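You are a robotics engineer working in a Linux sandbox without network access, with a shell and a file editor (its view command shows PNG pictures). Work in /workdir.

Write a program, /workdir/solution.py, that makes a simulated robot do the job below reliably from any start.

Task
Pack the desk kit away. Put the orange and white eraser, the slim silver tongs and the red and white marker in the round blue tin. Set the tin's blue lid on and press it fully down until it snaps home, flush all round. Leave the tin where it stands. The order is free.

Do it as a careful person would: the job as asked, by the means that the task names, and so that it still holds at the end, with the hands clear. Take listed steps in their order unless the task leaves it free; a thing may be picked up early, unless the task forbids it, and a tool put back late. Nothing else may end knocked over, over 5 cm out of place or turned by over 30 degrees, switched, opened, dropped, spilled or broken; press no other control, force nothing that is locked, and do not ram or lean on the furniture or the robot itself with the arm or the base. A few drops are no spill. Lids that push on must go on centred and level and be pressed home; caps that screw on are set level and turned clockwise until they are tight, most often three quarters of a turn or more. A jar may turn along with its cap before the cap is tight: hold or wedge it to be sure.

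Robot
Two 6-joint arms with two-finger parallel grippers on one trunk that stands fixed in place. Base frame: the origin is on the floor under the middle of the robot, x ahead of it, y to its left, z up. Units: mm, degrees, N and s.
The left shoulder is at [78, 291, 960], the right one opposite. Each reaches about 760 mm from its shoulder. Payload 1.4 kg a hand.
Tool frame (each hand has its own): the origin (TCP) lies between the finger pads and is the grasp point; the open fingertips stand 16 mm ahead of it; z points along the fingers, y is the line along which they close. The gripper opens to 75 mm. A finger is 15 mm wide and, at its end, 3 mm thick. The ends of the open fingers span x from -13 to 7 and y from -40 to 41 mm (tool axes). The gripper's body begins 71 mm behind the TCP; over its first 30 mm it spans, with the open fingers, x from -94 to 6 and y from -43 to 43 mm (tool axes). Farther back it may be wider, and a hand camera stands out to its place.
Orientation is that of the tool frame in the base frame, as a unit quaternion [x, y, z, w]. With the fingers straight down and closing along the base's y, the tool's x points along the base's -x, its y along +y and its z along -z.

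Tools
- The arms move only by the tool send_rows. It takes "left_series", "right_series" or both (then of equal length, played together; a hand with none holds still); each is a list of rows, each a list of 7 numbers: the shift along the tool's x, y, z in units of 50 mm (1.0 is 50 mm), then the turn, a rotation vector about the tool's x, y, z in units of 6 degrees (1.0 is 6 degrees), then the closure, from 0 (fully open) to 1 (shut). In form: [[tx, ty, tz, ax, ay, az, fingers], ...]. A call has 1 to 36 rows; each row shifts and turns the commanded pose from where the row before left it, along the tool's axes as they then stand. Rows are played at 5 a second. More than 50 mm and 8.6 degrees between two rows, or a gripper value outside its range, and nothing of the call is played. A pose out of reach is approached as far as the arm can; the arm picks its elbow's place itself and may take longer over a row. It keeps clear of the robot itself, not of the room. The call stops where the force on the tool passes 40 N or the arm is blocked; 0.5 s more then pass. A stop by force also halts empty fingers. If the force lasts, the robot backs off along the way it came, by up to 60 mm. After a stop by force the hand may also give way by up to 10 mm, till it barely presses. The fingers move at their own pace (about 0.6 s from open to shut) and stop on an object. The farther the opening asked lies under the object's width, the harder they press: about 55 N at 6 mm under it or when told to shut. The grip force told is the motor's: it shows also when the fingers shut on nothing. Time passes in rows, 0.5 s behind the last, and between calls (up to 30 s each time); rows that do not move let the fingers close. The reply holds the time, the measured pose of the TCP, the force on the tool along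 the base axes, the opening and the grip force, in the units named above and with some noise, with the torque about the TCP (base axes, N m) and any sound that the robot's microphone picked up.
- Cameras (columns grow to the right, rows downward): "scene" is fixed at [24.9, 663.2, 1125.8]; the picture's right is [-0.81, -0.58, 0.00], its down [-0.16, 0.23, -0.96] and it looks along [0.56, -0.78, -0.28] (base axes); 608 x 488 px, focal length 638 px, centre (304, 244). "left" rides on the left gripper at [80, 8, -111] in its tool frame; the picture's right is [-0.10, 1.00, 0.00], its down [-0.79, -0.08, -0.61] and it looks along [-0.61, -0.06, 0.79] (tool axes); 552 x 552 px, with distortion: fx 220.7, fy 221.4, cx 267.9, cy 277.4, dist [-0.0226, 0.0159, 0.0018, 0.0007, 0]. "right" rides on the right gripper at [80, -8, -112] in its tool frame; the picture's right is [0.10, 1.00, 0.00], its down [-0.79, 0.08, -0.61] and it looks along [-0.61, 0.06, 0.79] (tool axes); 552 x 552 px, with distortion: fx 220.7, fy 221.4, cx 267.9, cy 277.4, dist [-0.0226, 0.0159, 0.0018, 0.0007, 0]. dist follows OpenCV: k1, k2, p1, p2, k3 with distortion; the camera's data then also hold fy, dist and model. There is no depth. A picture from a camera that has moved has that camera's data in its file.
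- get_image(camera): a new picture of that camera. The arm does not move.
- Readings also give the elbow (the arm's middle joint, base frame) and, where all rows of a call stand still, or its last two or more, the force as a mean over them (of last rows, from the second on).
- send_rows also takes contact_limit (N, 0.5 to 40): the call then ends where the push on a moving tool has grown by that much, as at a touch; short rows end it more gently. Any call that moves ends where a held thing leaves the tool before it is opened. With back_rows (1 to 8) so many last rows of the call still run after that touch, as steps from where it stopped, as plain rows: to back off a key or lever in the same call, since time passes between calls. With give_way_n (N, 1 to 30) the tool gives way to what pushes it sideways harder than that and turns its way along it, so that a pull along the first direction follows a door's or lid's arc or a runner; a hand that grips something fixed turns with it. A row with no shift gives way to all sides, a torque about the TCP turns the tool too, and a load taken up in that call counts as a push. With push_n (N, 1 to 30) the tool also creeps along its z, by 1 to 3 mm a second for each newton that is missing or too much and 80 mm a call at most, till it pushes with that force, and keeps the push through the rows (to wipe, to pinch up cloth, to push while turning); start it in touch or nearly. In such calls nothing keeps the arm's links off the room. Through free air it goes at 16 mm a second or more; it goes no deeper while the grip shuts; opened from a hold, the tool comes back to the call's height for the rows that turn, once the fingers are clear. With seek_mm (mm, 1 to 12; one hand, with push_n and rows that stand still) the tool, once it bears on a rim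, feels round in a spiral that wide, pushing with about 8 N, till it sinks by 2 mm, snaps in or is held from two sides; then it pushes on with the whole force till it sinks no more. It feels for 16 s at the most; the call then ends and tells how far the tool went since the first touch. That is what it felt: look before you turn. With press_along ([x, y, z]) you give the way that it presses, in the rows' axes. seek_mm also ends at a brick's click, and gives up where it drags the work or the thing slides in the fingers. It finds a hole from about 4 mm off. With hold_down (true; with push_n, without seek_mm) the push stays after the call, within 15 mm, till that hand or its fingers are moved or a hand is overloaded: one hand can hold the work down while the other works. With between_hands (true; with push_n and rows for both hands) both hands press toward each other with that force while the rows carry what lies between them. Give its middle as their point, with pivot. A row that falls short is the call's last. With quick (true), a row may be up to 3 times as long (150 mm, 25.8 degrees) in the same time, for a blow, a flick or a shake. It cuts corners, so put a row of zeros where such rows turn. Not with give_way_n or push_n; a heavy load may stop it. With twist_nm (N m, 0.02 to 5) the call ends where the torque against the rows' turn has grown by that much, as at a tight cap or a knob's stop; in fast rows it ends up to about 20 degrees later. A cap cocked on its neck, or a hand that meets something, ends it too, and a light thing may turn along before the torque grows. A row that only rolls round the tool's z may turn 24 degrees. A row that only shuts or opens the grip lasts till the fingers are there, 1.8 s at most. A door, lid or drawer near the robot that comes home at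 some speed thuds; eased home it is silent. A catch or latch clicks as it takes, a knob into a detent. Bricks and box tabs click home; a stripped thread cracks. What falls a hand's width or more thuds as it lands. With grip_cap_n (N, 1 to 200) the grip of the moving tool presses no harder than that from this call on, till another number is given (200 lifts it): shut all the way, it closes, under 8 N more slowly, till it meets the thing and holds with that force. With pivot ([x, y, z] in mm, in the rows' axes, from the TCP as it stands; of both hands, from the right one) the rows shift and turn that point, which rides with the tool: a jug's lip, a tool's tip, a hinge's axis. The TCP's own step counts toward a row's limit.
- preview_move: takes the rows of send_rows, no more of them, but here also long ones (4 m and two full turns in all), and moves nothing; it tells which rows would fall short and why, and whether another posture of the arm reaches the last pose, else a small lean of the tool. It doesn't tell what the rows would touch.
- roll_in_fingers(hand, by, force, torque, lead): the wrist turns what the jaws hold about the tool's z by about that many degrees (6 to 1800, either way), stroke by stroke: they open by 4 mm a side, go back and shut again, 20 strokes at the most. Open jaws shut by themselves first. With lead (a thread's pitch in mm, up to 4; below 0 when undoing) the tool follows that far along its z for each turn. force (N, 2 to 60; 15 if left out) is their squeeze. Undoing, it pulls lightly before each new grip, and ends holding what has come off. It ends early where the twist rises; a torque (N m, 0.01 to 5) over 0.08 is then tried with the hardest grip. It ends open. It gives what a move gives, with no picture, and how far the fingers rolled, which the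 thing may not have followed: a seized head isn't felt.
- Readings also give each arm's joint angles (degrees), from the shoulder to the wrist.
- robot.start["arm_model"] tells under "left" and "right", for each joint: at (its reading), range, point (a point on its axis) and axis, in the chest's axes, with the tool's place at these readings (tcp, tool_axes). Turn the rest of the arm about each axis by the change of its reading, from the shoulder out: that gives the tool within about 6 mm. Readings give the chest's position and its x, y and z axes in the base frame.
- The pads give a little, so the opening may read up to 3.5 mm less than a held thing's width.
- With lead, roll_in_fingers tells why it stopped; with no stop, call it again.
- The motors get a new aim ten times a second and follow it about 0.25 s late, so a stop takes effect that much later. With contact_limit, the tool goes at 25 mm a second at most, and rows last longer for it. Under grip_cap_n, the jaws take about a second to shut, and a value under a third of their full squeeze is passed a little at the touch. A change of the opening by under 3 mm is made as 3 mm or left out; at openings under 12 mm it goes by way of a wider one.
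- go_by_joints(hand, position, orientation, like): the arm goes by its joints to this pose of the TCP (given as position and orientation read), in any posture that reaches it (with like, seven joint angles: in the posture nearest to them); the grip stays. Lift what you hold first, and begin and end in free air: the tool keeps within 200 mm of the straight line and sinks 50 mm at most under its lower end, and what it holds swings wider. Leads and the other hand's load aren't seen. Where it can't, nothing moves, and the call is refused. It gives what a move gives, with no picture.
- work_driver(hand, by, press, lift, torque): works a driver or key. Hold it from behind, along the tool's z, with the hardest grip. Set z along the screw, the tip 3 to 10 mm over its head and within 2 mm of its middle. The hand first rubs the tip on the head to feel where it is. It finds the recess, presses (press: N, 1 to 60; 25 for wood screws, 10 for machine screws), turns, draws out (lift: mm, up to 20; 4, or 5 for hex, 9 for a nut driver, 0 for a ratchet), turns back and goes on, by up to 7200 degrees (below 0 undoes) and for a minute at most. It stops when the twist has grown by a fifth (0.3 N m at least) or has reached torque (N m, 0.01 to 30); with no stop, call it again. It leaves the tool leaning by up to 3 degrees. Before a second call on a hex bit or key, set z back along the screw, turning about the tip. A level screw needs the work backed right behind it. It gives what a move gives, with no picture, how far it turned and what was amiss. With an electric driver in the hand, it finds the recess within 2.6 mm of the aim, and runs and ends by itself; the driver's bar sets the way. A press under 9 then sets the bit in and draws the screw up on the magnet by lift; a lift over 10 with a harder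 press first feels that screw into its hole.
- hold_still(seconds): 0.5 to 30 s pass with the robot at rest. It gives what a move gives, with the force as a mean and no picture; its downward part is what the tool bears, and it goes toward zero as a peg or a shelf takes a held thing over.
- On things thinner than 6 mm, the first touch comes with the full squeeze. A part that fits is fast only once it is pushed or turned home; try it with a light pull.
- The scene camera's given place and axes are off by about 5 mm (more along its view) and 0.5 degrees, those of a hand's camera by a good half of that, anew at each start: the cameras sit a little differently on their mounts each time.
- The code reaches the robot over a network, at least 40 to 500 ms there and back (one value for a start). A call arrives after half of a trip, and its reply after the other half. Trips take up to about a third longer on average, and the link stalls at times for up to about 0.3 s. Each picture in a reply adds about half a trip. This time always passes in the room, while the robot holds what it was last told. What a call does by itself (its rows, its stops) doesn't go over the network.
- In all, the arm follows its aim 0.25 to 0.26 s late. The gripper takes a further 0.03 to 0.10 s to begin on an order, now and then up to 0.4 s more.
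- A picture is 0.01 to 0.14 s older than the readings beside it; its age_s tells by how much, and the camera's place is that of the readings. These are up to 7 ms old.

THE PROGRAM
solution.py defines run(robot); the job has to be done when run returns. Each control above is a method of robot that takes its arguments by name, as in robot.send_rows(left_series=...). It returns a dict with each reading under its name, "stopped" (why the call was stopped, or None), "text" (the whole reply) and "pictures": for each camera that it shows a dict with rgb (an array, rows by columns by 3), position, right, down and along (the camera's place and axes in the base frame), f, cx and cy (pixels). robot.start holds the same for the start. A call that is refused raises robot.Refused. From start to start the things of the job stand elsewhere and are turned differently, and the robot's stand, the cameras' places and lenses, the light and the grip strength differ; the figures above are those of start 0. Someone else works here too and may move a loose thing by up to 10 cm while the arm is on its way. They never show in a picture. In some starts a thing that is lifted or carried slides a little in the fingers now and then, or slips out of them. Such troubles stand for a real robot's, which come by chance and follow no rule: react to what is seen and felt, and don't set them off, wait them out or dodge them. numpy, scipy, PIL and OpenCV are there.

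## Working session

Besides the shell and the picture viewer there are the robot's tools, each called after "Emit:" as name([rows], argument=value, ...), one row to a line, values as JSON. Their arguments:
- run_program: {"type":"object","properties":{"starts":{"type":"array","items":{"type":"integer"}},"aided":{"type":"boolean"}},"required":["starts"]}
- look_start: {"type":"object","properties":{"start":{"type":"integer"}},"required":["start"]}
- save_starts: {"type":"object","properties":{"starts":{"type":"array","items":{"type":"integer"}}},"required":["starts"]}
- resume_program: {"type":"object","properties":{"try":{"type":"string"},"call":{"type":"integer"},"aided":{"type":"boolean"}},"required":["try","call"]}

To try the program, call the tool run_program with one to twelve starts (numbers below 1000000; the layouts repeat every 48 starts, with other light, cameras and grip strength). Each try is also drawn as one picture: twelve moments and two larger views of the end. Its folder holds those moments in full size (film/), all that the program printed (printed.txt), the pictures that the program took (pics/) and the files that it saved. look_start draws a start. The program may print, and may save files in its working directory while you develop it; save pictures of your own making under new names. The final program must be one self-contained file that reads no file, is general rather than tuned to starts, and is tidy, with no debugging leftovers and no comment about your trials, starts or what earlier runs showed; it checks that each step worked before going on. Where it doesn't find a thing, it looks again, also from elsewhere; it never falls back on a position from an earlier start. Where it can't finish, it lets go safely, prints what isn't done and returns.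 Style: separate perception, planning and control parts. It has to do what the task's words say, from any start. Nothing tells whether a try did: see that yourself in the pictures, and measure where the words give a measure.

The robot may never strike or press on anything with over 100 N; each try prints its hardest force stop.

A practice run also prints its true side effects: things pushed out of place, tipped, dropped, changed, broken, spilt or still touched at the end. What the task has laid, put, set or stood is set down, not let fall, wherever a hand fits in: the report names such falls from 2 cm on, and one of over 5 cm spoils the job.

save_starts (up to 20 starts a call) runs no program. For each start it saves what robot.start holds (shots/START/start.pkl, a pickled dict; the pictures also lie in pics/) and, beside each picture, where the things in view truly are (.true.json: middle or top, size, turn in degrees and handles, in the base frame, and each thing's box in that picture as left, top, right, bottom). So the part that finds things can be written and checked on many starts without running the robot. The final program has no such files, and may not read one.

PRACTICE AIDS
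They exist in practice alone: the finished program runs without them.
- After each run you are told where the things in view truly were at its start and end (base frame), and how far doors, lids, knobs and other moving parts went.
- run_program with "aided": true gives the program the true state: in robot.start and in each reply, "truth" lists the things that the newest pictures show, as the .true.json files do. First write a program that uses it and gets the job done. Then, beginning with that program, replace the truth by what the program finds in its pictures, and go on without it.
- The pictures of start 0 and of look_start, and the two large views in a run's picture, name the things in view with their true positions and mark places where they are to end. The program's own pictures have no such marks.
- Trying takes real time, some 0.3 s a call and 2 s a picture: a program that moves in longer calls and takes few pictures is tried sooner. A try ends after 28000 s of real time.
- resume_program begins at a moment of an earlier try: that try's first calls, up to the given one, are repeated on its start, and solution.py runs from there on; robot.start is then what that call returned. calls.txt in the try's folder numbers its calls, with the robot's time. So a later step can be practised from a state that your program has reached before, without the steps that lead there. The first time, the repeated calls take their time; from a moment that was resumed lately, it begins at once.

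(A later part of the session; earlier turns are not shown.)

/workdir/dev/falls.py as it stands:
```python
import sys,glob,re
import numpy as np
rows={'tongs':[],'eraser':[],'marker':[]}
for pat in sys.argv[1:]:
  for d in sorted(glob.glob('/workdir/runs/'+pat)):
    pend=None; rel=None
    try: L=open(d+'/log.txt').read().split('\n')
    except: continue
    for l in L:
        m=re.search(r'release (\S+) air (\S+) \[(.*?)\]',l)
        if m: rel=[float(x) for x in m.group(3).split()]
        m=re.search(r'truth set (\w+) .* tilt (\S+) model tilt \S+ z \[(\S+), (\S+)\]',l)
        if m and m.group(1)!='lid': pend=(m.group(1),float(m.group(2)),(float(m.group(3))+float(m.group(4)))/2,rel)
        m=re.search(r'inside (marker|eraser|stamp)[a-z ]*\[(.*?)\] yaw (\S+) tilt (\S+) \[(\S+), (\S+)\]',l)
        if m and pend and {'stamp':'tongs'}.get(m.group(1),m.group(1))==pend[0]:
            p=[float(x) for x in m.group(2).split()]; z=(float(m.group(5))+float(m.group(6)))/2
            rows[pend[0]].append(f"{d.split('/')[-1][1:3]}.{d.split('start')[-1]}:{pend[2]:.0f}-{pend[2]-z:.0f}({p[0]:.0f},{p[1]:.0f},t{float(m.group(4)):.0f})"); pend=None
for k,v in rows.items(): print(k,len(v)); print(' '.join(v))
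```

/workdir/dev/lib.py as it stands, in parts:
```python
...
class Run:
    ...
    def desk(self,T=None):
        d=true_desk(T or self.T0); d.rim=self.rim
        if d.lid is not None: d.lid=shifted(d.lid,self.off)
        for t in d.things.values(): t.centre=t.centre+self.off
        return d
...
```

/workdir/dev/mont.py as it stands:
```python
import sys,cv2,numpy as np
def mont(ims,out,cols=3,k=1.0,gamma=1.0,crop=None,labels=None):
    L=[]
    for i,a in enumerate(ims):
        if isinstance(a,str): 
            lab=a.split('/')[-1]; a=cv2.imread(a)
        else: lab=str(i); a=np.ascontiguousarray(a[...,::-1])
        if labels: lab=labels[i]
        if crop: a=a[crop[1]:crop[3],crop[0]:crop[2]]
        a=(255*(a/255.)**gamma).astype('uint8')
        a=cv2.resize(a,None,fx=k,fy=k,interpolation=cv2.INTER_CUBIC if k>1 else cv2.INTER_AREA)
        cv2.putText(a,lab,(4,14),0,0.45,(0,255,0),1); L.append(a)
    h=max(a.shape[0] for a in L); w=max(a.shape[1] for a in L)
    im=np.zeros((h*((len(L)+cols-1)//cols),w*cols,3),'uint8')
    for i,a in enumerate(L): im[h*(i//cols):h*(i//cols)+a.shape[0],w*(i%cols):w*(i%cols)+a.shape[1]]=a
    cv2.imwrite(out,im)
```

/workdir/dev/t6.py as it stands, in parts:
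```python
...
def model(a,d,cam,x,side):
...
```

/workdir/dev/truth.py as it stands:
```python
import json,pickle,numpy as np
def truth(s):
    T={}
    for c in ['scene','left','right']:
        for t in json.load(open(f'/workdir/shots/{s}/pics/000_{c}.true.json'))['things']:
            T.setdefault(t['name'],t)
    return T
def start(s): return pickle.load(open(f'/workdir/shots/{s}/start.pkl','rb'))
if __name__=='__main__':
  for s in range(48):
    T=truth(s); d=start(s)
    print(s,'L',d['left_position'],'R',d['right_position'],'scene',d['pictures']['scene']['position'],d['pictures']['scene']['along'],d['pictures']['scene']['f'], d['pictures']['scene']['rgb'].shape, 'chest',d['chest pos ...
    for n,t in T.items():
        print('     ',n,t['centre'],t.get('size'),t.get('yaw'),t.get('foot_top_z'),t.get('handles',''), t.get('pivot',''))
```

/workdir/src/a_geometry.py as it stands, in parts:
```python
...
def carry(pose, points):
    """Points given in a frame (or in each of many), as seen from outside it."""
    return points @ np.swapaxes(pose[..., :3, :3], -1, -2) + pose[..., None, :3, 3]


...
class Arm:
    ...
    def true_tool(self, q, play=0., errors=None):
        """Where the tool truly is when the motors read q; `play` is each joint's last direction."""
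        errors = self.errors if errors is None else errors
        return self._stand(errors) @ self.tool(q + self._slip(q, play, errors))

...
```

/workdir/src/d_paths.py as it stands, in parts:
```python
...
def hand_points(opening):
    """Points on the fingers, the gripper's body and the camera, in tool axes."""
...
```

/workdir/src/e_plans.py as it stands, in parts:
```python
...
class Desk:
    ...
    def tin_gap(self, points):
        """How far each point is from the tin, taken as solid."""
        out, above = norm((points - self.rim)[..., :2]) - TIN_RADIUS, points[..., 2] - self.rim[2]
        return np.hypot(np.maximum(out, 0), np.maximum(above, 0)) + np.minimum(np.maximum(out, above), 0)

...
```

Emit:
run_program(starts=[288,289,290,293,294,297,301,308,323,328,329,335], aided=true)

```text
start 288: the program ran to its end; ended at 350 s after 227 calls; force stops 0; side effects: none; picture: runs/035_start288/film.png
truly, at the start (base frame, mm): eraser middle [448.0, -50.0, 731.0], turned 104.0 degrees; stamp tin middle [605.0, -50.0, 767.0], turned 180.0 degrees; stamp tongs middle [445.0, 165.0, 726.0], turned 86.0 degrees; marker pen middle [590.0, 200.0, 734.0], turned -67.0 degrees; lid middle [555.0, -290.0, 742.0], turned 180.0 degrees; stamp tongs leg middle [455.0, 164.0, 731.0], turned to -0.0 degrees (shut 0.0, open 4.0); hole punch lever middle [625.0, -40.0, 787.0], turned to -0.0 degrees (shut 0.0, open 16.0); hole punch middle [625.0, -50.0, 748.0], turned 180.0 degrees
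truly, at the end (base frame, mm): eraser middle [609.0, -123.0, 735.0], turned 1.0 degrees; stamp tin middle [605.0, -50.0, 767.0], turned 180.0 degrees; stamp tongs middle [592.0, -93.0, 768.0], turned 75.0 degrees; marker pen middle [603.0, -85.0, 780.0], turned -7.0 degrees; lid middle [605.0, -50.0, 814.0], turned -157.0 degrees
truly, parts that move: stamp tongs leg turns from 0 (shut) to 4 (open) degrees: -0 at the start, -0 to 2 on the way, 0.1 at the end; hole punch lever turns from 0 (shut) to 16 (open) degrees: -0 at the start, -0 to -0 on the way, -0 at the end
undone []

start 289: the program ran to its end; ended at 432 s after 231 calls; force stops 0; side effects: none; picture: runs/035_start289/film.png
truly, at the start (base frame, mm): eraser middle [436.0, -134.0, 731.0], turned -95.0 degrees; stamp tin middle [570.0, -87.0, 767.0], turned 180.0 degrees; stamp tongs middle [433.0, 49.0, 726.0], turned -16.0 degrees; marker pen middle [628.0, 227.0, 734.0], turned -8.0 degrees; lid middle [520.0, -327.0, 742.0], turned 180.0 degrees; stamp tongs leg middle [430.0, 39.0, 731.0], turned to -0.0 degrees (shut 0.0, open 4.0); hole punch lever middle [590.0, -77.0, 787.0], turned to -0.0 degrees (shut 0.0, open 16.0); hole punch middle [590.0, -87.0, 748.0], turned 180.0 degrees
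truly, at the end (base frame, mm): eraser middle [587.0, -160.0, 735.0], turned -169.0 degrees; stamp tin middle [570.0, -87.0, 767.0], turned -180.0 degrees; stamp tongs middle [552.0, -148.0, 740.0], turned 72.0 degrees; marker pen middle [569.0, -143.0, 753.0], turned -3.0 degrees; lid middle [570.0, -87.0, 813.0], turned -153.0 degrees; stamp tongs leg middle [562.0, -149.0, 746.0], turned to 0.2 degrees (shut 0.0, open 4.0)
truly, parts that move: stamp tongs leg turns from 0 (shut) to 4 (open) degrees: -0 at the start, -0 to 2.3 on the way, 0.2 at the end; hole punch lever turns from 0 (shut) to 16 (open) degrees: -0 at the start, -0 to -0 on the way, -0 at the end
undone []

start 290: the program ran to its end; ended at 366 s after 250 calls; force stops 0; side effects: none; picture: runs/035_start290/film.png
truly, at the start (base frame, mm): eraser middle [428.0, -22.0, 731.0], turned 123.0 degrees; stamp tin middle [570.0, 25.0, 767.0], turned 180.0 degrees; stamp tongs middle [474.0, 175.0, 726.0], turned 69.0 degrees; marker pen middle [652.0, 208.0, 734.0], turned 8.0 degrees; lid middle [520.0, -215.0, 742.0], turned 180.0 degrees; stamp tongs leg middle [484.0, 171.0, 731.0], turned to -0.0 degrees (shut 0.0, open 4.0); hole punch lever middle [590.0, 35.0, 787.0], turned to -0.0 degrees (shut 0.0, open 16.0); hole punch middle [590.0, 25.0, 748.0], turned 180.0 degrees
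truly, at the end (base frame, mm): stamp tin middle [570.0, 25.0, 767.0], turned -180.0 degrees; lid middle [570.0, 25.0, 813.0], turned -158.0 degrees
truly, parts that move: stamp tongs leg turns from 0 (shut) to 4 (open) degrees: -0 at the start, -0 to 4 on the way, -0 at the end; hole punch lever turns from 0 (shut) to 16 (open) degrees: -0 at the start, -0 to -0 on the way, -0 at the end
undone []

start 293: the program ran to its end; ended at 381 s after 256 calls; force stops 0; side effects: none; picture: runs/035_start293/film.png
truly, at the start (base frame, mm): eraser middle [287.0, 308.0, 731.0], turned -30.0 degrees; stamp tin middle [392.0, 414.0, 767.0], turned -135.0 degrees; stamp tongs middle [190.0, 465.0, 726.0], turned 45.0 degrees; marker pen middle [333.0, 644.0, 734.0], turned 17.0 degrees; lid middle [527.0, 209.0, 742.0], turned -135.0 degrees; hole punch lever middle [399.0, 435.0, 787.0], turned to -0.0 degrees (shut 0.0, open 16.0); hole punch middle [407.0, 428.0, 748.0], turned -135.0 degrees; stamp tongs leg middle [197.0, 458.0, 731.0], turned to -0.0 degrees (shut 0.0, open 4.0)
truly, at the end (base frame, mm): stamp tin middle [403.0, 419.0, 767.0], turned -133.0 degrees; lid middle [404.0, 420.0, 812.0], turned -106.0 degrees
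truly, parts that move: hole punch lever turns from 0 (shut) to 16 (open) degrees: -0 at the start, -0 to -0 on the way, -0 at the end; stamp tongs leg turns from 0 (shut) to 4 (open) degrees: -0 at the start, -0 to 2.5 on the way, -0 at the end
eraser: the fingers did not close on it
undone []

start 294: the program ran to its end; ended at 436 s after 262 calls; force stops 0; side effects: eraser was dropped, not set down; eraser was let fall 14 cm into its place; picture: runs/035_start294/film.png
truly, at the start (base frame, mm): eraser middle [420.0, 37.0, 731.0], turned -140.0 degrees; stamp tin middle [532.0, -62.0, 767.0], turned 135.0 degrees; stamp tongs middle [627.0, 53.0, 726.0], turned 64.0 degrees; marker pen middle [642.0, 110.0, 734.0], turned 131.0 degrees; lid middle [327.0, -197.0, 742.0], turned 135.0 degrees; hole punch lever middle [553.0, -69.0, 787.0], turned to -0.0 degrees (shut 0.0, open 16.0); hole punch middle [546.0, -76.0, 748.0], turned 135.0 degrees; rubber stamp middle [532.0, -345.0, 764.0], turned 135.0 degrees
truly, at the end (base frame, mm): eraser middle [483.0, -115.0, 735.0], turned 139.0 degrees; stamp tin middle [532.0, -62.0, 767.0], turned 135.0 degrees; marker pen middle [509.0, -89.0, 782.0], turned 135.0 degrees; lid middle [531.0, -63.0, 812.0], turned 131.0 degrees; rubber stamp middle [532.0, -345.0, 764.0], turned 135.0 degrees; hole punch lever middle [555.0, -68.0, 787.0], turned to -0.0 degrees (shut 0.0, open 16.0); hole punch middle [548.0, -75.0, 748.0], turned 134.0 degrees
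truly, parts that move: hole punch lever turns from 0 (shut) to 16 (open) degrees: -0 at the start, -0 to -0 on the way, -0 at the end; stamp tongs leg turns from 0 (shut) to 4 (open) degrees: -0 at the start, -0 to 4 on the way, 0.5 at the end
eraser: it slipped out of the fingers
tongs: it slipped out of the fingers
undone []

start 297: the program ran to its end; ended at 351 s after 228 calls; force stops 0; side effects: none; picture: runs/035_start297/film.png
truly, at the start (base frame, mm): eraser middle [431.0, -77.0, 731.0], turned 92.0 degrees; stamp tin middle [570.0, -82.0, 767.0], turned 180.0 degrees; stamp tongs middle [615.0, 56.0, 726.0], turned -74.0 degrees; marker pen middle [522.0, 250.0, 734.0], turned -143.0 degrees; lid middle [520.0, -322.0, 742.0], turned 180.0 degrees; hole punch lever middle [590.0, -72.0, 787.0], turned to -0.0 degrees (shut 0.0, open 16.0); hole punch middle [590.0, -82.0, 748.0], turned 180.0 degrees
truly, at the end (base frame, mm): eraser middle [580.0, -148.0, 754.0], turned 90.0 degrees; stamp tin middle [570.0, -82.0, 767.0], turned 180.0 degrees; stamp tongs middle [573.0, -116.0, 768.0], turned -90.0 degrees; marker pen middle [568.0, -116.0, 783.0], turned 177.0 degrees; lid middle [570.0, -82.0, 814.0], turned -154.0 degrees; stamp tongs leg middle [563.0, -116.0, 773.0], turned to 0.5 degrees (shut 0.0, open 4.0)
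truly, parts that move: hole punch lever turns from 0 (shut) to 16 (open) degrees: -0 at the start, -0 to -0 on the way, -0 at the end; stamp tongs leg turns from 0 (shut) to 4 (open) degrees: -0 at the start, -0 to 4 on the way, 0.5 at the end
undone []

start 301: the program ran to its end; ended at 515 s after 296 calls; force stops 0; side effects: none; picture: runs/035_start301/film.png
truly, at the start (base frame, mm): eraser middle [434.0, 45.0, 731.0], turned -104.0 degrees; stamp tin middle [570.0, 68.0, 767.0], turned 180.0 degrees; stamp tongs middle [439.0, 170.0, 726.0], turned -14.0 degrees; marker pen middle [606.0, 227.0, 734.0], turned 16.0 degrees; lid middle [520.0, -172.0, 742.0], turned 180.0 degrees; stamp tongs leg middle [437.0, 160.0, 731.0], turned to -0.0 degrees (shut 0.0, open 4.0); hole punch lever middle [590.0, 78.0, 787.0], turned to -0.0 degrees (shut 0.0, open 16.0); hole punch middle [590.0, 68.0, 748.0], turned 180.0 degrees
truly, at the end (base frame, mm): stamp tin middle [570.0, 68.0, 767.0], turned -180.0 degrees; lid middle [571.0, 68.0, 814.0], turned -159.0 degrees
truly, parts that move: stamp tongs leg turns from 0 (shut) to 4 (open) degrees: -0 at the start, -0 to 3.7 on the way, -0 at the end; hole punch lever turns from 0 (shut) to 16 (open) degrees: -0 at the start, -0 to -0 on the way, -0 at the end
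eraser: the fingers did not close on it
marker: it slipped out of the fingers
marker: it slipped out of the fingers
undone []

start 308: the program ran to its end; ended at 438 s after 280 calls; force stops 0; side effects: none; picture: runs/035_start308/film.png
truly, at the start (base frame, mm): eraser middle [528.0, 48.0, 731.0], turned -85.0 degrees; stamp tin middle [656.0, 50.0, 767.0], turned 180.0 degrees; stamp tongs middle [530.0, 224.0, 726.0], turned -179.0 degrees; marker pen middle [730.0, 244.0, 734.0], turned 115.0 degrees; lid middle [606.0, -190.0, 742.0], turned 180.0 degrees; stamp tongs leg middle [530.0, 234.0, 731.0], turned to -0.0 degrees (shut 0.0, open 4.0); hole punch lever middle [676.0, 60.0, 787.0], turned to -0.0 degrees (shut 0.0, open 16.0)
truly, at the end (base frame, mm): stamp tin middle [656.0, 49.0, 767.0], turned -180.0 degrees; lid middle [656.0, 49.0, 814.0], turned -161.0 degrees
truly, parts that move: stamp tongs leg turns from 0 (shut) to 4 (open) degrees: -0 at the start, -0 to 2.4 on the way, 0.4 at the end; hole punch lever turns from 0 (shut) to 16 (open) degrees: -0 at the start, -0 to -0 on the way, -0 at the end
marker: it slipped out of the fingers
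undone []

start 323: the program ran to its end; ended at 337 s after 219 calls; force stops 0; side effects: none; picture: runs/035_start323/film.png
truly, at the start (base frame, mm): eraser middle [510.0, -171.0, 731.0], turned -148.0 degrees; stamp tin middle [709.0, 0.0, 767.0], turned 180.0 degrees; stamp tongs middle [632.0, 273.0, 726.0], turned 95.0 degrees; marker pen middle [707.0, 164.0, 734.0], turned -147.0 degrees; lid middle [659.0, -240.0, 742.0], turned 180.0 degrees
truly, at the end (base frame, mm): eraser middle [724.0, -81.0, 740.0], turned -168.0 degrees; stamp tin middle [709.0, -1.0, 767.0], turned -180.0 degrees; marker pen middle [713.0, -58.0, 751.0], turned -174.0 degrees; lid middle [709.0, -1.0, 814.0], turned -162.0 degrees
truly, parts that move: hole punch lever turns from 0 (shut) to 16 (open) degrees: -0 at the start, -0 to -0 on the way, -0 at the end; stamp tongs leg turns from 0 (shut) to 4 (open) degrees: -0 at the start, -0 to 2.7 on the way, 0.2 at the end
undone []

start 328: the program ran to its end; ended at 963 s after 515 calls; force stops 0; side effects: none; picture: runs/035_start328/film.png
truly, at the start (base frame, mm): eraser middle [589.0, -101.0, 731.0], turned -86.0 degrees; stamp tin middle [717.0, -50.0, 767.0], turned 180.0 degrees; stamp tongs middle [518.0, 199.0, 726.0], turned -143.0 degrees; marker pen middle [720.0, 185.0, 734.0], turned -156.0 degrees; lid middle [667.0, -290.0, 742.0], turned 180.0 degrees; stamp tongs leg middle [512.0, 207.0, 731.0], turned to -0.0 degrees (shut 0.0, open 4.0)
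truly, at the end (base frame, mm): eraser middle [741.0, -188.0, 731.0], turned -27.0 degrees; stamp tin middle [717.0, -50.0, 767.0], turned 180.0 degrees; marker pen middle [713.0, -109.0, 751.0], turned 174.0 degrees; lid middle [667.0, -290.0, 742.0], turned 180.0 degrees
truly, parts that move: stamp tongs leg turns from 0 (shut) to 4 (open) degrees: -0 at the start, -0 to 0.3 on the way, -0 at the end; hole punch lever turns from 0 (shut) to 16 (open) degrees: -0 at the start, -0 to -0 on the way, -0 at the end
eraser: the fingers did not close on it
eraser: the fingers did not close on it
eraser: the fingers did not close on it
eraser: the fingers did not close on it
eraser: neither hand can take it
eraser: neither hand can take it
eraser: neither hand can take it
eraser: neither hand can take it
eraser: neither hand can take it
tongs: it does not show in the tin
undone ['eraser not in the tin', 'lid not home']

start 329: the program ran to its end; ended at 453 s after 251 calls; force stops 0; side effects: none; picture: runs/035_start329/film.png
truly, at the start (base frame, mm): eraser middle [497.0, -103.0, 731.0], turned 76.0 degrees; stamp tin middle [704.0, 0.0, 767.0], turned 180.0 degrees; stamp tongs middle [549.0, 103.0, 726.0], turned -17.0 degrees; marker pen middle [629.0, 254.0, 734.0], turned 24.0 degrees; lid middle [654.0, -240.0, 742.0], turned 180.0 degrees; stamp tongs leg middle [546.0, 93.0, 731.0], turned to -0.0 degrees (shut 0.0, open 4.0)
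truly, at the end (base frame, mm): eraser middle [720.0, -71.0, 735.0], turned 6.0 degrees; stamp tin middle [704.0, 0.0, 767.0], turned 180.0 degrees; marker pen middle [700.0, -40.0, 782.0], turned -7.0 degrees; lid middle [704.0, 0.0, 813.0], turned -161.0 degrees
truly, parts that move: stamp tongs leg turns from 0 (shut) to 4 (open) degrees: -0 at the start, -0 to 2.7 on the way, 0.5 at the end; hole punch lever turns from 0 (shut) to 16 (open) degrees: -0 at the start, -0 to -0 on the way, -0 at the end
eraser: the fingers did not close on it
undone []

start 335: the program ran to its end; ended at 402 s after 236 calls; force stops 0; side effects: none; picture: runs/035_start335/film.png
truly, at the start (base frame, mm): eraser middle [476.0, 28.0, 731.0], turned -1.0 degrees; stamp tin middle [676.0, 0.0, 767.0], turned 180.0 degrees; stamp tongs middle [559.0, 83.0, 726.0], turned 0.0 degrees; marker pen middle [729.0, 196.0, 734.0], turned -113.0 degrees; lid middle [626.0, -240.0, 742.0], turned 180.0 degrees; stamp tongs leg middle [559.0, 73.0, 731.0], turned to -0.0 degrees (shut 0.0, open 4.0)
truly, at the end (base frame, mm): stamp tin middle [676.0, 0.0, 767.0], turned 180.0 degrees; lid middle [676.0, 0.0, 814.0], turned -160.0 degrees
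truly, parts that move: stamp tongs leg turns from 0 (shut) to 4 (open) degrees: -0 at the start, -0 to 2 on the way, -0 at the end; hole punch lever turns from 0 (shut) to 16 (open) degrees: -0 at the start, -0 to -0 on the way, -0 at the end
undone []
```

```bash
cd /workdir && python3 dev/falls.py '035_*'; cat > dev/part.sh <<'EOF'
#!/bin/bash
# part.sh run n : first n interesting lines
grep -v "  fit\| aim \| areas\|found\| cal \|recheck\| tin \[\|lower\|seen in tin" /workdir/runs/$1/log.txt | sed 's/np.float64//g; s/array//g; s/crosswise=//; s/=(\[/=/g; s/\]),/,/g; s/true-model(out,left,up) //; s/(the readings are from after the stop); the commanded pose is now the measured one//; s/; the commanded pose is now the measured one//' | cut -c1-${4:-150} | sed -n "${2:-1},${3:-20}p"
EOF
chmod +x dev/part.sh; for s in 293 294 301 329; do echo == $s; dev/part.sh 035_start$s 1 17; done; echo == 328; dev/part.sh 035_start328 1 40
```

```text
tongs 12
35.288:771-2(-14,-39,t0) 35.289:770-1(-12,-40,t0) 35.290:770-1(-12,-39,t0) 35.293:768-0(-13,-35,t0) 35.294:770-1(-6,-37,t0) 35.297:773-4(3,-35,t0) 35.301:768-0(13,-40,t0) 35.308:769-0(-11,-38,t0) 35.323:772-4(-15,-40,t0) 35.328:780-46(-1,-68,t90) 35.329:771-2(-10,-39,t0) 35.335:770-2(-10,-39,t0)
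eraser 10
35.288:752-18(6,-73,t0) 35.289:749-14(15,-73,t0) 35.290:760-25(-46,-56,t0) 35.293:748-14(-15,-73,t0) 35.297:764-8(6,-65,t44) 35.301:751-16(9,-77,t0) 35.308:758-24(18,-74,t0) 35.323:773-33(14,-77,t90) 35.329:772-36(15,-71,t0) 35.335:769-34(2,-72,t0)
marker 12
35.288:780-1(-1,-35,t54) 35.289:780-27(-2,-56,t9) 35.290:779-30(-8,-58,t102) 35.293:780-30(6,-57,t57) 35.294:778--4(3,-35,t3) 35.297:783-0(-2,-34,t17) 35.301:779-24(4,-61,t52) 35.308:779--1(0,-35,t48) 35.323:781-30(2,-57,t38) 35.328:785-34(-2,-59,t155) 35.329:786-4(-4,-40,t18) 35.335:782-24(-5,-61,t72)
== 293
[126 #100] plan left 2.87 Grasp(True, lean=23.5, along=-1., roll=-11.3, skew=4.5, side=-0.1, margin=14.]))
[126 #100] plan right 24.42 Grasp(True, lean=41., along=3., roll=10.6, skew=-2.5, side=-0.8, margin=12.7]))
[142 #104]    truth hover: true-prior [1.8 1.5] true-seen [2.3 0.3]
[146 #107] down [ 0.6 -0.1 -0. ]
[149 #109] shut 0.0 [-5.6  0.8  3.4]
[149 #109] TROUBLE eraser the fingers did not close on it [-406.1 -412.9 -805.8]
[174 #125] locate eraser 0.87 [323.3 323.6 726.8]
[174 #125] plan left 2.8 Grasp(False, lean=-8.5, along=18.2, roll=-3.6, skew=-12.2, side=-0.8, margin=12.]))
[174 #125] plan right 142.13 Grasp(False, lean=46.6, along=-12.1, roll=-11., skew=-10.4, side=0.2, margin=6.2]))
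[191 #129]    truth hover: true-prior [1.3 2.6] true-seen [2.3 2.3]
[195 #131] down [-0.7  0.3  0.8]
[197 #133] shut 21.2 [0.3 0.3 1.4]
[200 #136]    truth held eraser [-8.3 -3.1  2. ] tilt 2 model tilt 0.42 z [775.0, 788.0]
[200 #136] release 1.61 air 0.0 [-10.4 -66.7 -58.1]
[216 #144]    truth set eraser [-14.6  -2.7   4.1] tilt 27 model tilt 35.55 z [729.0, 768.0]
[232 #154]    inside eraser [-14.8 -72.8 -75. ] yaw 32.0 tilt 0 [729.0, 741.0] (seen)
[232 #154] plan left 1.08 Grasp(False, lean=-15.3, along=28.7, roll=0.6, skew=-2., side=-0.7, margin=13.5]))
== 294
[109 #76] plan left 3.26 Grasp(False, lean=7.7, along=22., roll=4.7, skew=3.2, side=-0.9, margin=10.2]))
[109 #76] plan right 2.51 Grasp(True, lean=11., along=-0.6, roll=1.5, skew=3.8, side=0.2, margin=10.3]))
[133 #82]    truth hover: true-prior [50.7 29.4] true-seen None
[148 #90] locate eraser 0.87 [389.3 -14.4 730.8]
[148 #90] plan right 2.77 Grasp(True, lean=32.9, along=2.9, roll=9., skew=3.1, side=-0.1, margin=13.6]))
[148 #90] plan left 4.36 Grasp(False, lean=-23.9, along=8.1, roll=3.7, skew=-2.2, side=-0.5, margin=9.8]))
[170 #96]    truth hover: true-prior [0.5 1.6] true-seen [0.4 2.4]
[174 #98] down [1.  0.5 0.2]
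[176 #100] shut 61.0 [-0.7 -1.1  0.3]
[180 #103]    truth held eraser [-0.2 -2.3 -0. ] tilt 0 model tilt 0.39 z [773.0, 785.0]
[180 #103] release 1.66 air 0.0 [ -0.3 -61.5 -62.2]
[185 #104]    !! ['stopped in row 15 (right hand): the held thing left the tool']
[185 #104] TROUBLE eraser it slipped out of the fingers [-45.8 -38.9  49.7]
[205 #116]    inside eraser [  2.8 -72.1 -75. ] yaw 139.0 tilt 0 [729.0, 741.0] (seen)
[219 #124] locate eraser 0.26 [653.2 114.3 730.8]
[219 #124] plan left 0.67 Grasp(False, lean=35.6, along=-14., roll=-3.1, skew=-0.5, side=0.7, margin=10.4]))
[233 #130]    truth hover: true-prior [-0.9  2.6] true-seen [ 0.9 -0.2]
== 301
[118 #76] plan left 3.49 Grasp(True, lean=37.4, along=-3., roll=-12.4, skew=3.8, side=-0.7, margin=13.5]))
[118 #76] plan right 4.95 Grasp(False, lean=43.1, along=-7.6, roll=-4., skew=2.1, side=0.9, margin=9.5]))
[134 #80]    truth hover: true-prior [1.7 1.8] true-seen [3.3 0.8]
[140 #84] down [ 0.1  0.3 -0.6]
[143 #86] shut 0.0 [-3.3  8.2 -2.4]
[143 #86] TROUBLE eraser the fingers did not close on it [-565.9  -63.8 -808.4]
[171 #102] locate eraser 0.87 [439.8  29.8 729.4]
[171 #102] plan left 3.31 Grasp(False, lean=44.2, along=-3.6, roll=-7.4, skew=-4.3, side=0.4, margin=7.7]))
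[171 #102] plan right 5.25 Grasp(False, lean=43.9, along=3.4, roll=-2.6, skew=-7.5, side=0.6, margin=9.6]))
[187 #106]    truth hover: true-prior [0.6 2.2] true-seen [1.7 1.8]
[193 #109] down [ 0.3  1.2 -0.5]
[195 #111] shut 21.1 [-0.6  1.  -1.2]
[199 #114]    truth held eraser [ 1.3 -0.4 -1.7] tilt 2 model tilt 0.54 z [775.0, 787.0]
[199 #114] release 1.92 air 0.0 [  3.7 -68.  -59.1]
[212 #121]    truth set eraser [ 1.2  0.1 -0.6] tilt 33 model tilt 31.05 z [729.0, 773.0]
[231 #131]    inside eraser [  9. -77. -75.] yaw -171.0 tilt 0 [729.0, 741.0] (seen)
[231 #131] plan left 0.5 Grasp(False, lean=34.4, along=15.6, roll=-0.8, skew=-0.3, side=0.2, margin=13.5]))
== 329
[116 #76] plan right 6.5 Grasp(False, lean=23.9, along=20.5, roll=-9.2, skew=-4.6, side=-0.6, margin=11.8]))
[116 #76] plan left 7.23 Grasp(False, lean=36.9, along=15.8, roll=2.9, skew=12.2, side=0.8, margin=13.7]))
[138 #82]    truth hover: true-prior [-1.8 -2.6] true-seen [-2.5 -0.5]
[145 #86] down [ 0.8 -1.   1.2]
[148 #88] shut 0.0 [ 1.3 -0.5  2.1]
[148 #88] TROUBLE eraser the fingers did not close on it [-702.     3.7 -806.4]
[187 #108] locate eraser 0.87 [ 487.6 -189.6  727.4]
[187 #108] plan right 6.51 Grasp(False, lean=24.9, along=15.6, roll=-8.4, skew=1.8, side=-0.1, margin=12.5]))
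[187 #108] plan left 8.69 Grasp(False, lean=42.1, along=15., roll=12.6, skew=13.9, side=0.6, margin=9.8]))
[203 #112]    truth hover: true-prior [-1.  -0.7] true-seen [-3.3  0.1]
[208 #115] down [-0.4  0.6  0.3]
[211 #117] shut 21.2 [-2.7 -0.5  2. ]
[215 #120]    truth held eraser [-1.8 -4.7  2.4] tilt 5 model tilt 0.98 z [776.0, 790.0]
[215 #120] release 5.46 air 0.0 [  1.2 -53.3 -36. ]
[231 #128]    truth set eraser [-2.8 -1.6  1.7] tilt 39 model tilt 36.54 z [747.0, 796.0]
[258 #140]    inside eraser [ 15. -71. -75.] yaw 6.0 tilt 0 [729.0, 741.0] (seen)
[258 #140] plan left 2.22 Grasp(False, lean=40.4, along=14.6, roll=1.2, skew=2.9, side=0.3, margin=11.4]))
== 328
[100 #76] plan right 6.54 Grasp(False, lean=22., along=20.2, roll=-12.4, skew=2.4, side=0.9, margin=6.]))
[100 #76] plan left 11.93 Grasp(False, lean=42.9, along=19.5, roll=13.6, skew=18.3, side=-0.6, margin=5.9]))
[100 #76] shift 1.37 2.14 [21.4  1.1  0. ] 45.01
[119 #80]    truth hover: true-prior [3.6 2.4] true-seen [-3.2  2. ]
[126 #85] down [-1.2  0.9 -3.3]
[128 #86] down [-1.7  1.3 -1. ]
[150 #98] locate eraser 0.87 [ 592.4 -103.1  728.6]
[150 #98] plan right 7.21 Grasp(False, lean=32.4, along=20., roll=-13.4, skew=-5., side=0., margin=5.5]))
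[150 #98] plan left 13.55 Grasp(False, lean=44.3, along=11.5, roll=10.2, skew=21.5, side=-0.5, margin=4.]))
[150 #98] shift 1.52 2.49 [21.4  0.2  0. ] 52.11
[174 #104]    truth hover: true-prior [2.5 1.6] true-seen [-2.9  0.6]
[180 #108] down [ 0.8  0.5 -1.8]
[203 #120] locate eraser 0.87 [ 599.2 -102.6  728.6]
[203 #120] plan right 7.61 Grasp(False, lean=29.6, along=16.7, roll=-13.5, skew=-1.8, side=0.3, margin=5.7]))
[203 #120] plan left 16.14 Grasp(False, lean=44.7, along=-8.6, roll=11.6, skew=7.5, side=-1., margin=4.1]))
[203 #120] shift 1.52 2.71 [21.1  3.8  0. ] 53.1
[227 #126]    truth hover: true-prior [3.1 0.2] true-seen [-0.4 -1.5]
[233 #130] down [-2.6  2.5 -1.8]
[256 #142] locate eraser 0.87 [ 604.9 -101.1  728.6]
[256 #142] plan right 9.11 Grasp(False, lean=33.9, along=14.2, roll=-14., skew=-5.4, side=0.5, margin=4.4]))
[256 #142] plan left 20.26 Grasp(False, lean=43.8, along=-0.5, roll=12.2, skew=3.4, side=-0.2, margin=4.]))
[256 #142] shift 1.5 3.93 [20.2  7.1  0. ] 50.19
[280 #148]    truth hover: true-prior [2.8 0.2] true-seen [-2.1  0.6]
[286 #151] down [-0.2  0.3 -1.6]
[308 #163] locate eraser 0.87 [607.9 -99.7 728.6]
[308 #163] plan right 12.08 Grasp(True, lean=39.8, along=-1.5, roll=-14., skew=0.4, side=-0.3, margin=8.4]))
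[308 #163] plan left 21.88 Grasp(False, lean=44.4, along=-20.1, roll=12.7, skew=11.2, side=-0.3, margin=4.3]))
[320 #167]    truth hover: true-prior [ 3.1 -0.1] true-seen [1.9 0.1]
[326 #171] down [ 1.8 -0.4  0.4]
[328 #173] shut 0.0 [ 1.6 -0.7  0.3]
[328 #173] TROUBLE eraser the fingers did not close on it [-718.    54.7 -807.6]
[365 #193] locate eraser 0.82 [ 632.9 -124.7  728.6]
[365 #193] plan right 11.73 Grasp(True, lean=39.7, along=-0.3, roll=-13.9, skew=-2.7, side=-0.7, margin=13.5]))
[365 #193] plan left 149.1 Grasp(False, lean=55., along=5.9, roll=-3.8, skew=12.3, side=-0.8, margin=4.9]))
[365 #193] shift inf 1.85 None None
[378 #197]    truth hover: true-prior [ 2.3 -0.2] true-seen [-0.   0.2]
[382 #199] down [-0.  -0.6  0.7]
[385 #201] shut 0.0 [-2.3  0.4  2.8]
[385 #201] TROUBLE eraser the fingers did not close on it [-718.    54.7 -807.6]
[421 #221] locate eraser 0.86 [ 661.2 -158.3  728.6]
```

```bash
cd /workdir && cat dev/grips.py | head -30; cat > dev/grips2.py <<'EOF'
import sys,glob,re
out=[]
for pat in sys.argv[2:]:
  for d in sorted(glob.glob('/workdir/runs/'+pat)):
    try: L=open(d+'/log.txt').read().split('\n')
    except: continue
    plans=[]; fresh=True
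    for i,l in enumerate(L):
        m=re.search(r'\] plan (\w+) (\S+) Grasp\(crosswise=(\w+)',l)
        if m:
            if fresh: plans=[]; fresh=False
            v=dict(re.findall(r'(\w+)=array\(\[\s*(\S+?)\s*\]',l)); plans.append((float(m.group(2)),m.group(1),m.group(3),v)); continue
        fresh=True
        m=re.search(r'\] shut (\S+) \[(.*)\]',l)
        if m and plans:
            nxt=' '.join(L[i+1:i+5]); k=re.search(r'(?:TROUBLE|truth held) (\w+)',nxt)
            if k and k.group(1)==sys.argv[1]:
                c,side,x,v=min(plans,key=lambda p:p[0])
                out.append((x,abs(float(v['roll'])),f"{'FAIL' if 'did not close' in nxt else ''}{'X' if x=='True' else ''}r{abs(float(v['roll'])):.0f}/a{float(v['along']):.0f}/s{abs(float(v['skew'])):.0f}"+(f"[{d.split('/')[-1]}]" if 'did not close' in nxt else '')))
            plans=[]
print(' '.join(o[2] for o in sorted(out)))
EOF
python3 dev/grips2.py eraser '02[3-9]_*' '03*'; python3 - <<'EOF'
import pickle
D=pickle.load(open('/workdir/runs/035_start329/log.pkl','rb'))
last=None
for e in D['log']:
    t=e['truth'].get('eraser')
    if t and (t['centre'],t['yaw'])!=last: last=(t['centre'],t['yaw']); print(round(e['time']),e['tag'],last)
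EOF
```

```text
import sys,glob,re,numpy as np
R=[]
for pat in sys.argv[1:]:
  for d in sorted(glob.glob('/workdir/runs/'+pat)):
    try: L=open(d+'/log.txt').read().split('\n')
    except Exception: continue
    plans=[]; moved=False
    for i,l in enumerate(L):
        m=re.search(r'plan (left|right) (\S+) Grasp\(crosswise=(\w+), (.*)',l)
        if m:
            if m.group(1) in [p[3] for p in plans] or 'plan' not in L[i-1]: plans=[]
            plans.append((float(m.group(2)),[float(x) for x in re.findall(r'\[([^\]]*)\]',m.group(4))],m.group(3),m.group(1)))
        m=re.search(r'\] shut (\S+) \[(.*)\]',l)
        if m and plans:
            c,g,cw,side=min(plans); plans=[]
            nxt=' '.join(L[i+1:i+5]); k=re.search(r'(?:held|TROUBLE) (tongs|eraser|marker|lid)',nxt)
            if k and k.group(1)!='lid': R.append((k.group(1),abs(g[3]),g[0],g[1],g[2],float(m.group(1)),d.split('/')[-1]))
for k in ('tongs','eraser','marker'):
    for lo,hi in ((0,5),(5,10),(10,15),(15,20),(20,36)):
        r=[x for x in R if x[0]==k and lo<=x[1]<hi]
        print(k,lo,hi,'n',len(r),'empty',sum(x[5]<.5 for x in r),[x[6][:3]+x[6][9:] for x in r if x[5]<.5][:8])
r0/a-6/s3 r0/a0/s4 r0/a2/s5 r0/a4/s1 r1/a2/s3 r1/a-1/s0 r1/a4/s3 r1/a5/s2 r1/a6/s9 r1/a-12/s2 r1/a-4/s1 r1/a-4/s2 r1/a-1/s1 r1/a-1/s1 r1/a-6/s1 r1/a-7/s0 r2/a11/s2 r2/a8/s2 r2/a-2/s0 r2/a2/s2 r2/a3/s4 r2/a-0/s2 r2/a-2/s0 r2/a2/s1 r2/a-1/s0 r2/a-7/s5 r2/a12/s4 r2/a-5/s1 r2/a-4/s2 r2/a-8/s1 r2/a-1/s0 r2/a3/s9 r3/a-1/s1 r3/a2/s1 r3/a20/s12 r3/a3/s2 r3/a-0/s3 r3/a-4/s0 r3/a-4/s1 r3/a-5/s2 r3/a1/s7 r3/a-2/s1 r3/a-3/s0 r3/a-4/s1 FAILr3/a2/s0[026_start168] r3/a-1/s2 r3/a-2/s2 r3/a4/s0 r3/a7/s1 r4/a-1/s2 r4/a-5/s1 r4/a-1/s2 r4/a18/s12 r4/a-4/s5 r4/a-1/s0 r4/a-8/s1 r4/a0/s2 r4/a-5/s1 r4/a3/s2 r4/a4/s1 r4/a0/s3 r4/a3/s2 r4/a-1/s0 r4/a-3/s1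 r4/a-1/s1 r4/a-2/s0 r4/a-3/s0 r4/a2/s4 r4/a14/s4 r5/a-4/s4 r5/a-1/s2 r5/a-2/s1 r5/a-4/s0 r5/a6/s3 r5/a2/s3 r5/a22/s3 r5/a-12/s3 r5/a-2/s1 r6/a-6/s0 r6/a2/s7 r6/a3/s2 r6/a-1/s2 r6/a3/s6 r7/a-4/s4 r7/a-0/s4 r7/a-4/s4 r8/a-1/s4 r8/a-8/s1 r8/a16/s2 r9/a6/s3 r9/a-7/s4 FAILr9/a20/s5[035_start329] r10/a-4/s2 Xr0/a-1/s2 Xr0/a-0/s1 Xr0/a-2/s2 Xr1/a-2/s3 Xr1/a0/s2 Xr1/a1/s2 Xr1/a-2/s2 Xr1/a1/s3 Xr1/a1/s4 Xr1/a-1/s0 Xr1/a-2/s2 Xr2/a1/s1 Xr2/a1/s2 Xr2/a3/s4 Xr3/a-0/s4 Xr3/a1/s2 Xr3/a-2/s5 Xr3/a-2/s2 Xr4/a-0/s2 Xr4/a-3/s1 Xr5/a-1/s1 Xr5/a-2/s4 Xr6/a-3/s4 Xr7/a-3/s3 Xr7/a-1/s5 Xr9/a3/s3 FAILXr11/a-1/s4[035_start293] FAILXr12/a-3/s4[035_start301] FAILXr14/a-2/s4[035_start328] FAILXr14/a-0/s3[035_start328] FAILXr14/a-2/s0[035_start328] FAILXr14/a2/s5[035_start328]
6 cal ([497.0, -103.0, 731.0], 76.0)
167 inside eraser ([490.0, -187.0, 731.0], 76.0)
215 held eraser ([494.0, -187.0, 783.0], 79.0)
231 set eraser ([710.0, -58.0, 772.0], 40.0)
252 inside eraser ([719.0, -71.0, 735.0], 6.0)
300 set tongs ([720.0, -71.0, 735.0], 6.0)
```

```bash
cd /workdir && cat > dev/track.py <<'EOF'
import pickle,sys
D=pickle.load(open(f'/workdir/runs/{sys.argv[1]}/log.pkl','rb'))
last=None
for e in D['log']:
    t=e['truth'].get(sys.argv[2])
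    if t and (t['centre'],t['yaw'])!=last: last=(t['centre'],t['yaw']); print(round(e['time']),e['tag'],last,t.get('tilt'))
EOF
python3 dev/track.py 035_start293 'stamp tin'; grep -v "  fit\| aim " runs/035_start293/log.txt | sed -n '/^\[197/,/^\[232/p' | cut -c1-200; for s in 288 289 290 297 301 308 323 329 335; do echo $s $(grep "lower\|truth set" runs/035_start$s/log.txt | sed '/truth set/q' | grep lower | sed 's/.*lower//' | tr '\n' ' '); done
```

```text
6 cal ([392.0, 414.0, 767.0], -135.0) 0
200 held eraser ([403.0, 419.0, 767.0], -133.0) 0
[197 #133] shut 21.2 [0.3 0.3 1.4]
[200 #136]    truth held eraser true-model(out,left,up) [-8.3 -3.1  2. ] tilt 2 model tilt 0.42 z [775.0, 788.0]
[200 #136] release 1.61 air 0.0 [-10.4 -66.7 -58.1]
[211 #140] lower -6.0 [-0.  -0.9 -0.4]
[213 #141] lower 2.0 [-2.6 -1.2 -4.4]
[214 #142] lower 10.0 [-6.3 -1.2 -7.9]
[216 #143] lower 18.0 [-10.1  -1.6 -10.3]
[216 #144]    truth set eraser true-model(out,left,up) [-14.6  -2.7   4.1] tilt 27 model tilt 35.55 z [729.0, 768.0]
[232 #154] tin [11.   5.2  0. ] [11.3  6.2  0. ]
288 -6.0 [2.2 1.3 1.2] 2.0 [ 2.3 2.7 -0.8] 10.0 [ 0.5 2.3 -8.7] 18.0 [ -1.7 2.1 -16.3]
289 -6.0 [ 0.5 0.7 -2.9] 2.0 [ 0.3 0.8 -4.6] 10.0 [-0.6 1.1 -9.3]
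290 -6.0 [ 1.2 0.9 -3.6] 2.0 [ 4.3 1. -0.1] 10.0 [ 3.9 1.7 -7. ] 18.0 [ 1.6 5.4 -10.8]
297 -6.0 [0.6 1.8 1.1] 2.0 [-0.1 4.1 -5. ] 10.0 [ -0.6 5.5 -11.4]
301 -6.0 [ 0.7 -0.8 0.7] 2.0 [-1.2 1.2 -4.8] 10.0 [ -5. 3.2 -10.4]
308 -6.0 [-0.7 0.7 -1.6] 2.0 [-1.6 1.5 -4. ] 10.0 [ 0. 3.1 -4. ] 18.0 [-3.3 5.3 -9.7]
323 -6.0 [ 2.5 -0.8 4.8] 2.0 [1.5 0.7 3.7] 10.0 [-0.5 1.2 -2.3] 18.0 [-4.4 1.2 -9.9]
329 -6.0 [ 4.4 -0.2 5.7] 2.0 [-0.4 -1.5 -4. ] 10.0 [-3. 1.1 -8.7] 18.0 [ -6.5 2.6 -13.6]
335 -6.0 [2. 0.1 2.1] 2.0 [-1.3 0.9 -5.1] 10.0 [ -3.8 2.2 -12.3]
```

```bash
cd /workdir/dev && cat > t98.py <<'EOF'
from lib import *
r=Run('035_start293')
ims=[]
for i,e in enumerate(r.log):
    if 165<e['time']<217 and e['side']!='scene':
        print(i,round(e['time']),e['tag'],{k:(v['centre'],v['yaw']) for k,v in e['truth'].items() if k in('stamp tin','eraser')})
        a=r.arms[e['side']]; P=a.true_tool(e['q'],e['play']); d=r.desk()
        g=d.tin_gap(carry(P,hand_points(e['opening']))); print('   gap',g.min(),hand_points(e['opening'])[g.argmin()],P[:3,3],P[:3,2],P[:3,0])
        if e['tag'].startswith(('hover','held')): ims.append(e['pic']['rgb'])
from PIL import Image
Image.fromarray(np.hstack(ims)).save('/workdir/pics/t98.png')
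print(r.rim,r.off)
EOF
python3 t98.py; grep " aim " ../runs/035_start293/log.txt | sed -n '/^\[17/,/^\[21/p'
```

```text
34 166 inside eraser {'eraser': ([312.0, 324.0, 731.0], -76.0), 'stamp tin': ([392.0, 414.0, 767.0], -135.0)}
   gap 62.02484940239515 [ 6. 41. 18.] [368.5 441.7 900.3] [ 0.4  0.1 -0.9] [-0.2 -1.  -0.2]
35 171 locate eraser {'eraser': ([312.0, 324.0, 731.0], -76.0), 'stamp tin': ([392.0, 414.0, 767.0], -135.0)}
   gap 111.0847831644937 [ 6. 41. 18.] [311.9 294.1 930.2] [ 0.1 -0.  -1. ] [-0.9  0.4 -0.1]
36 174 locate eraser {'eraser': ([312.0, 324.0, 731.0], -76.0), 'stamp tin': ([392.0, 414.0, 767.0], -135.0)}
   gap 108.49396575120079 [-6.  39.6 18. ] [312.1 319.5 928.1] [ 0.1  0.  -1. ] [-0.9 -0.4 -0.1]
37 191 hover eraser {'eraser': ([312.0, 324.0, 731.0], -76.0), 'stamp tin': ([392.0, 414.0, 767.0], -135.0)}
   gap 21.40543376119079 [  6.   41.1 -25.5] [329.7 304.4 784.4] [-0.1  0.1 -1. ] [-0.   1.   0.1]
38 200 held eraser {'eraser': ([319.0, 327.0, 782.0], -86.0), 'stamp tin': ([403.0, 419.0, 767.0], -133.0)}
   gap 28.385764296801046 [  6.   22.9 -18.6] [331.6 304.6 789.3] [-0.1  0.1 -1. ] [-0.   1.   0.1]
39 216 set eraser {'eraser': ([440.0, 361.0, 748.0], 38.0), 'stamp tin': ([403.0, 419.0, 767.0], -133.0)}
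   gap -48.932356874156426 [ 6.  18.8 -4.1] [461.9 370.3 761.2] [ 0.5 -0.  -0.9] [-0.7 -0.6 -0.4]
[417.3 418.7 805.8] [25.3  4.7 -4.2]
[171 #121] aim left [ 0.2  0.6  0.   0.3  0.1 -0. ]
[171 #122] aim left [ 0.2  0.6 -0.   0.4  0.1  0. ]
[174 #124] aim left [-0.1 -0.3  0.2  0.3  0.  -0.1]
[186 #126] aim left [-0.  -0.6  0.4  0.1  0.1 -0.1]
[191 #128] aim left [ 0.  -0.3  0.1  0.2  0.  -0.1]
[200 #136] aim left [ 0.1  0.3 -0.   0.5  0.   0.3]
[207 #138] aim left [ 0.  -0.3  0.4 -0.3 -0.2  0.3]
[224 #148] aim left [ 0.   0.5 -0.1  0.4 -0.2 -0.1]
[227 #150] aim left [ 0.2  0.5  0.   0.2  0.1 -0.2]
[227 #151] aim left [ 0.2  0.6 -0.1  0.4  0.2 -0.1]
[232 #153] aim left [-0.1  0.  -0.4  0.3  0.1 -0. ]
[238 #155] aim left [ 0.1 -0.1 -0.4  0.3  0.5 -0.1]
[241 #157] aim left [ 0.4 -0.2 -0.2  0.5  0.3  0.4]
[252 #165] aim left [-0.3  0.2  0.1  0.5  0.1 -0.3]
[257 #167] aim left [-0.3  0.2 -0.4  0.4  0.1 -0.2]
[273 #178] aim left [ 0.   0.6 -0.   0.  -0.1 -0.1]
[277 #180] aim left [ 0.1  0.6 -0.2  0.1  0.2  0.1]
[277 #181] aim left [ 0.1  0.6 -0.4  0.3  0.2  0.2]
[282 #183] aim left [-0.3 -0.1 -0.1 -0.1 -0.  -0.3]
[286 #185] aim left [ 0.1 -0.  -0.1 -0.   0.3 -0. ]
[290 #187] aim left [ 0.   0.3 -0.2 -0.2  0.1 -0.2]
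[300 #195] aim left [ 0.1 -0.  -0.1  0.5  0.2  0.1]
[305 #197] aim left [-0.   0.  -0.   0.3  0.1  0.2]
[320 #207] aim left [-0.1  0.1  0.4 -0.3 -0.1 -0.3]
[324 #209] aim left [-0.   0.2  0.3 -0.2 -0.2 -0.5]
[324 #210] aim left [-0.   0.1  0.3 -0.2 -0.2 -0.4]
[329 #212] aim left [-0.3 -0.2 -0.2  0.2 -0.4 -0.2]
[331 #214] aim left [-0.3 -0.1 -0.3  0.4 -0.3 -0.4]
[336 #216] aim left [ 0.  -0.2  0.4 -0.1 -0.3 -0.4]
[344 #224] aim left [-0.  -0.3  0.1  0.2 -0.   0. ]
[348 #226] aim left [-0.2 -0.2 -0.  -0.1 -0.1 -0.1]
[368 #245] aim left [-0.1  0.5 -0.6  0.8 -0.   0.1]
[370 #247] aim left [-0.1  0.7 -0.5  0.9 -0.4 -0.4]
[370 #248] aim left [-0.1  0.7 -0.6  1.  -0.4 -0.3]
[373 #250] aim left [-0.3  0.5 -0.2  0.2 -0.4 -0.4]
[373 #251] aim left [-0.3  0.5 -0.3  0.3 -0.4 -0.5]
[375 #253] aim left [ 0.  -0.1 -0.4  0.6 -0.1 -0.2]
[375 #254] aim left [-0.  -0.2 -0.4  0.8 -0.2 -0.1]
[381 #256] aim left [-0.   0.8 -0.5  0.6  0.1 -0.2]
```

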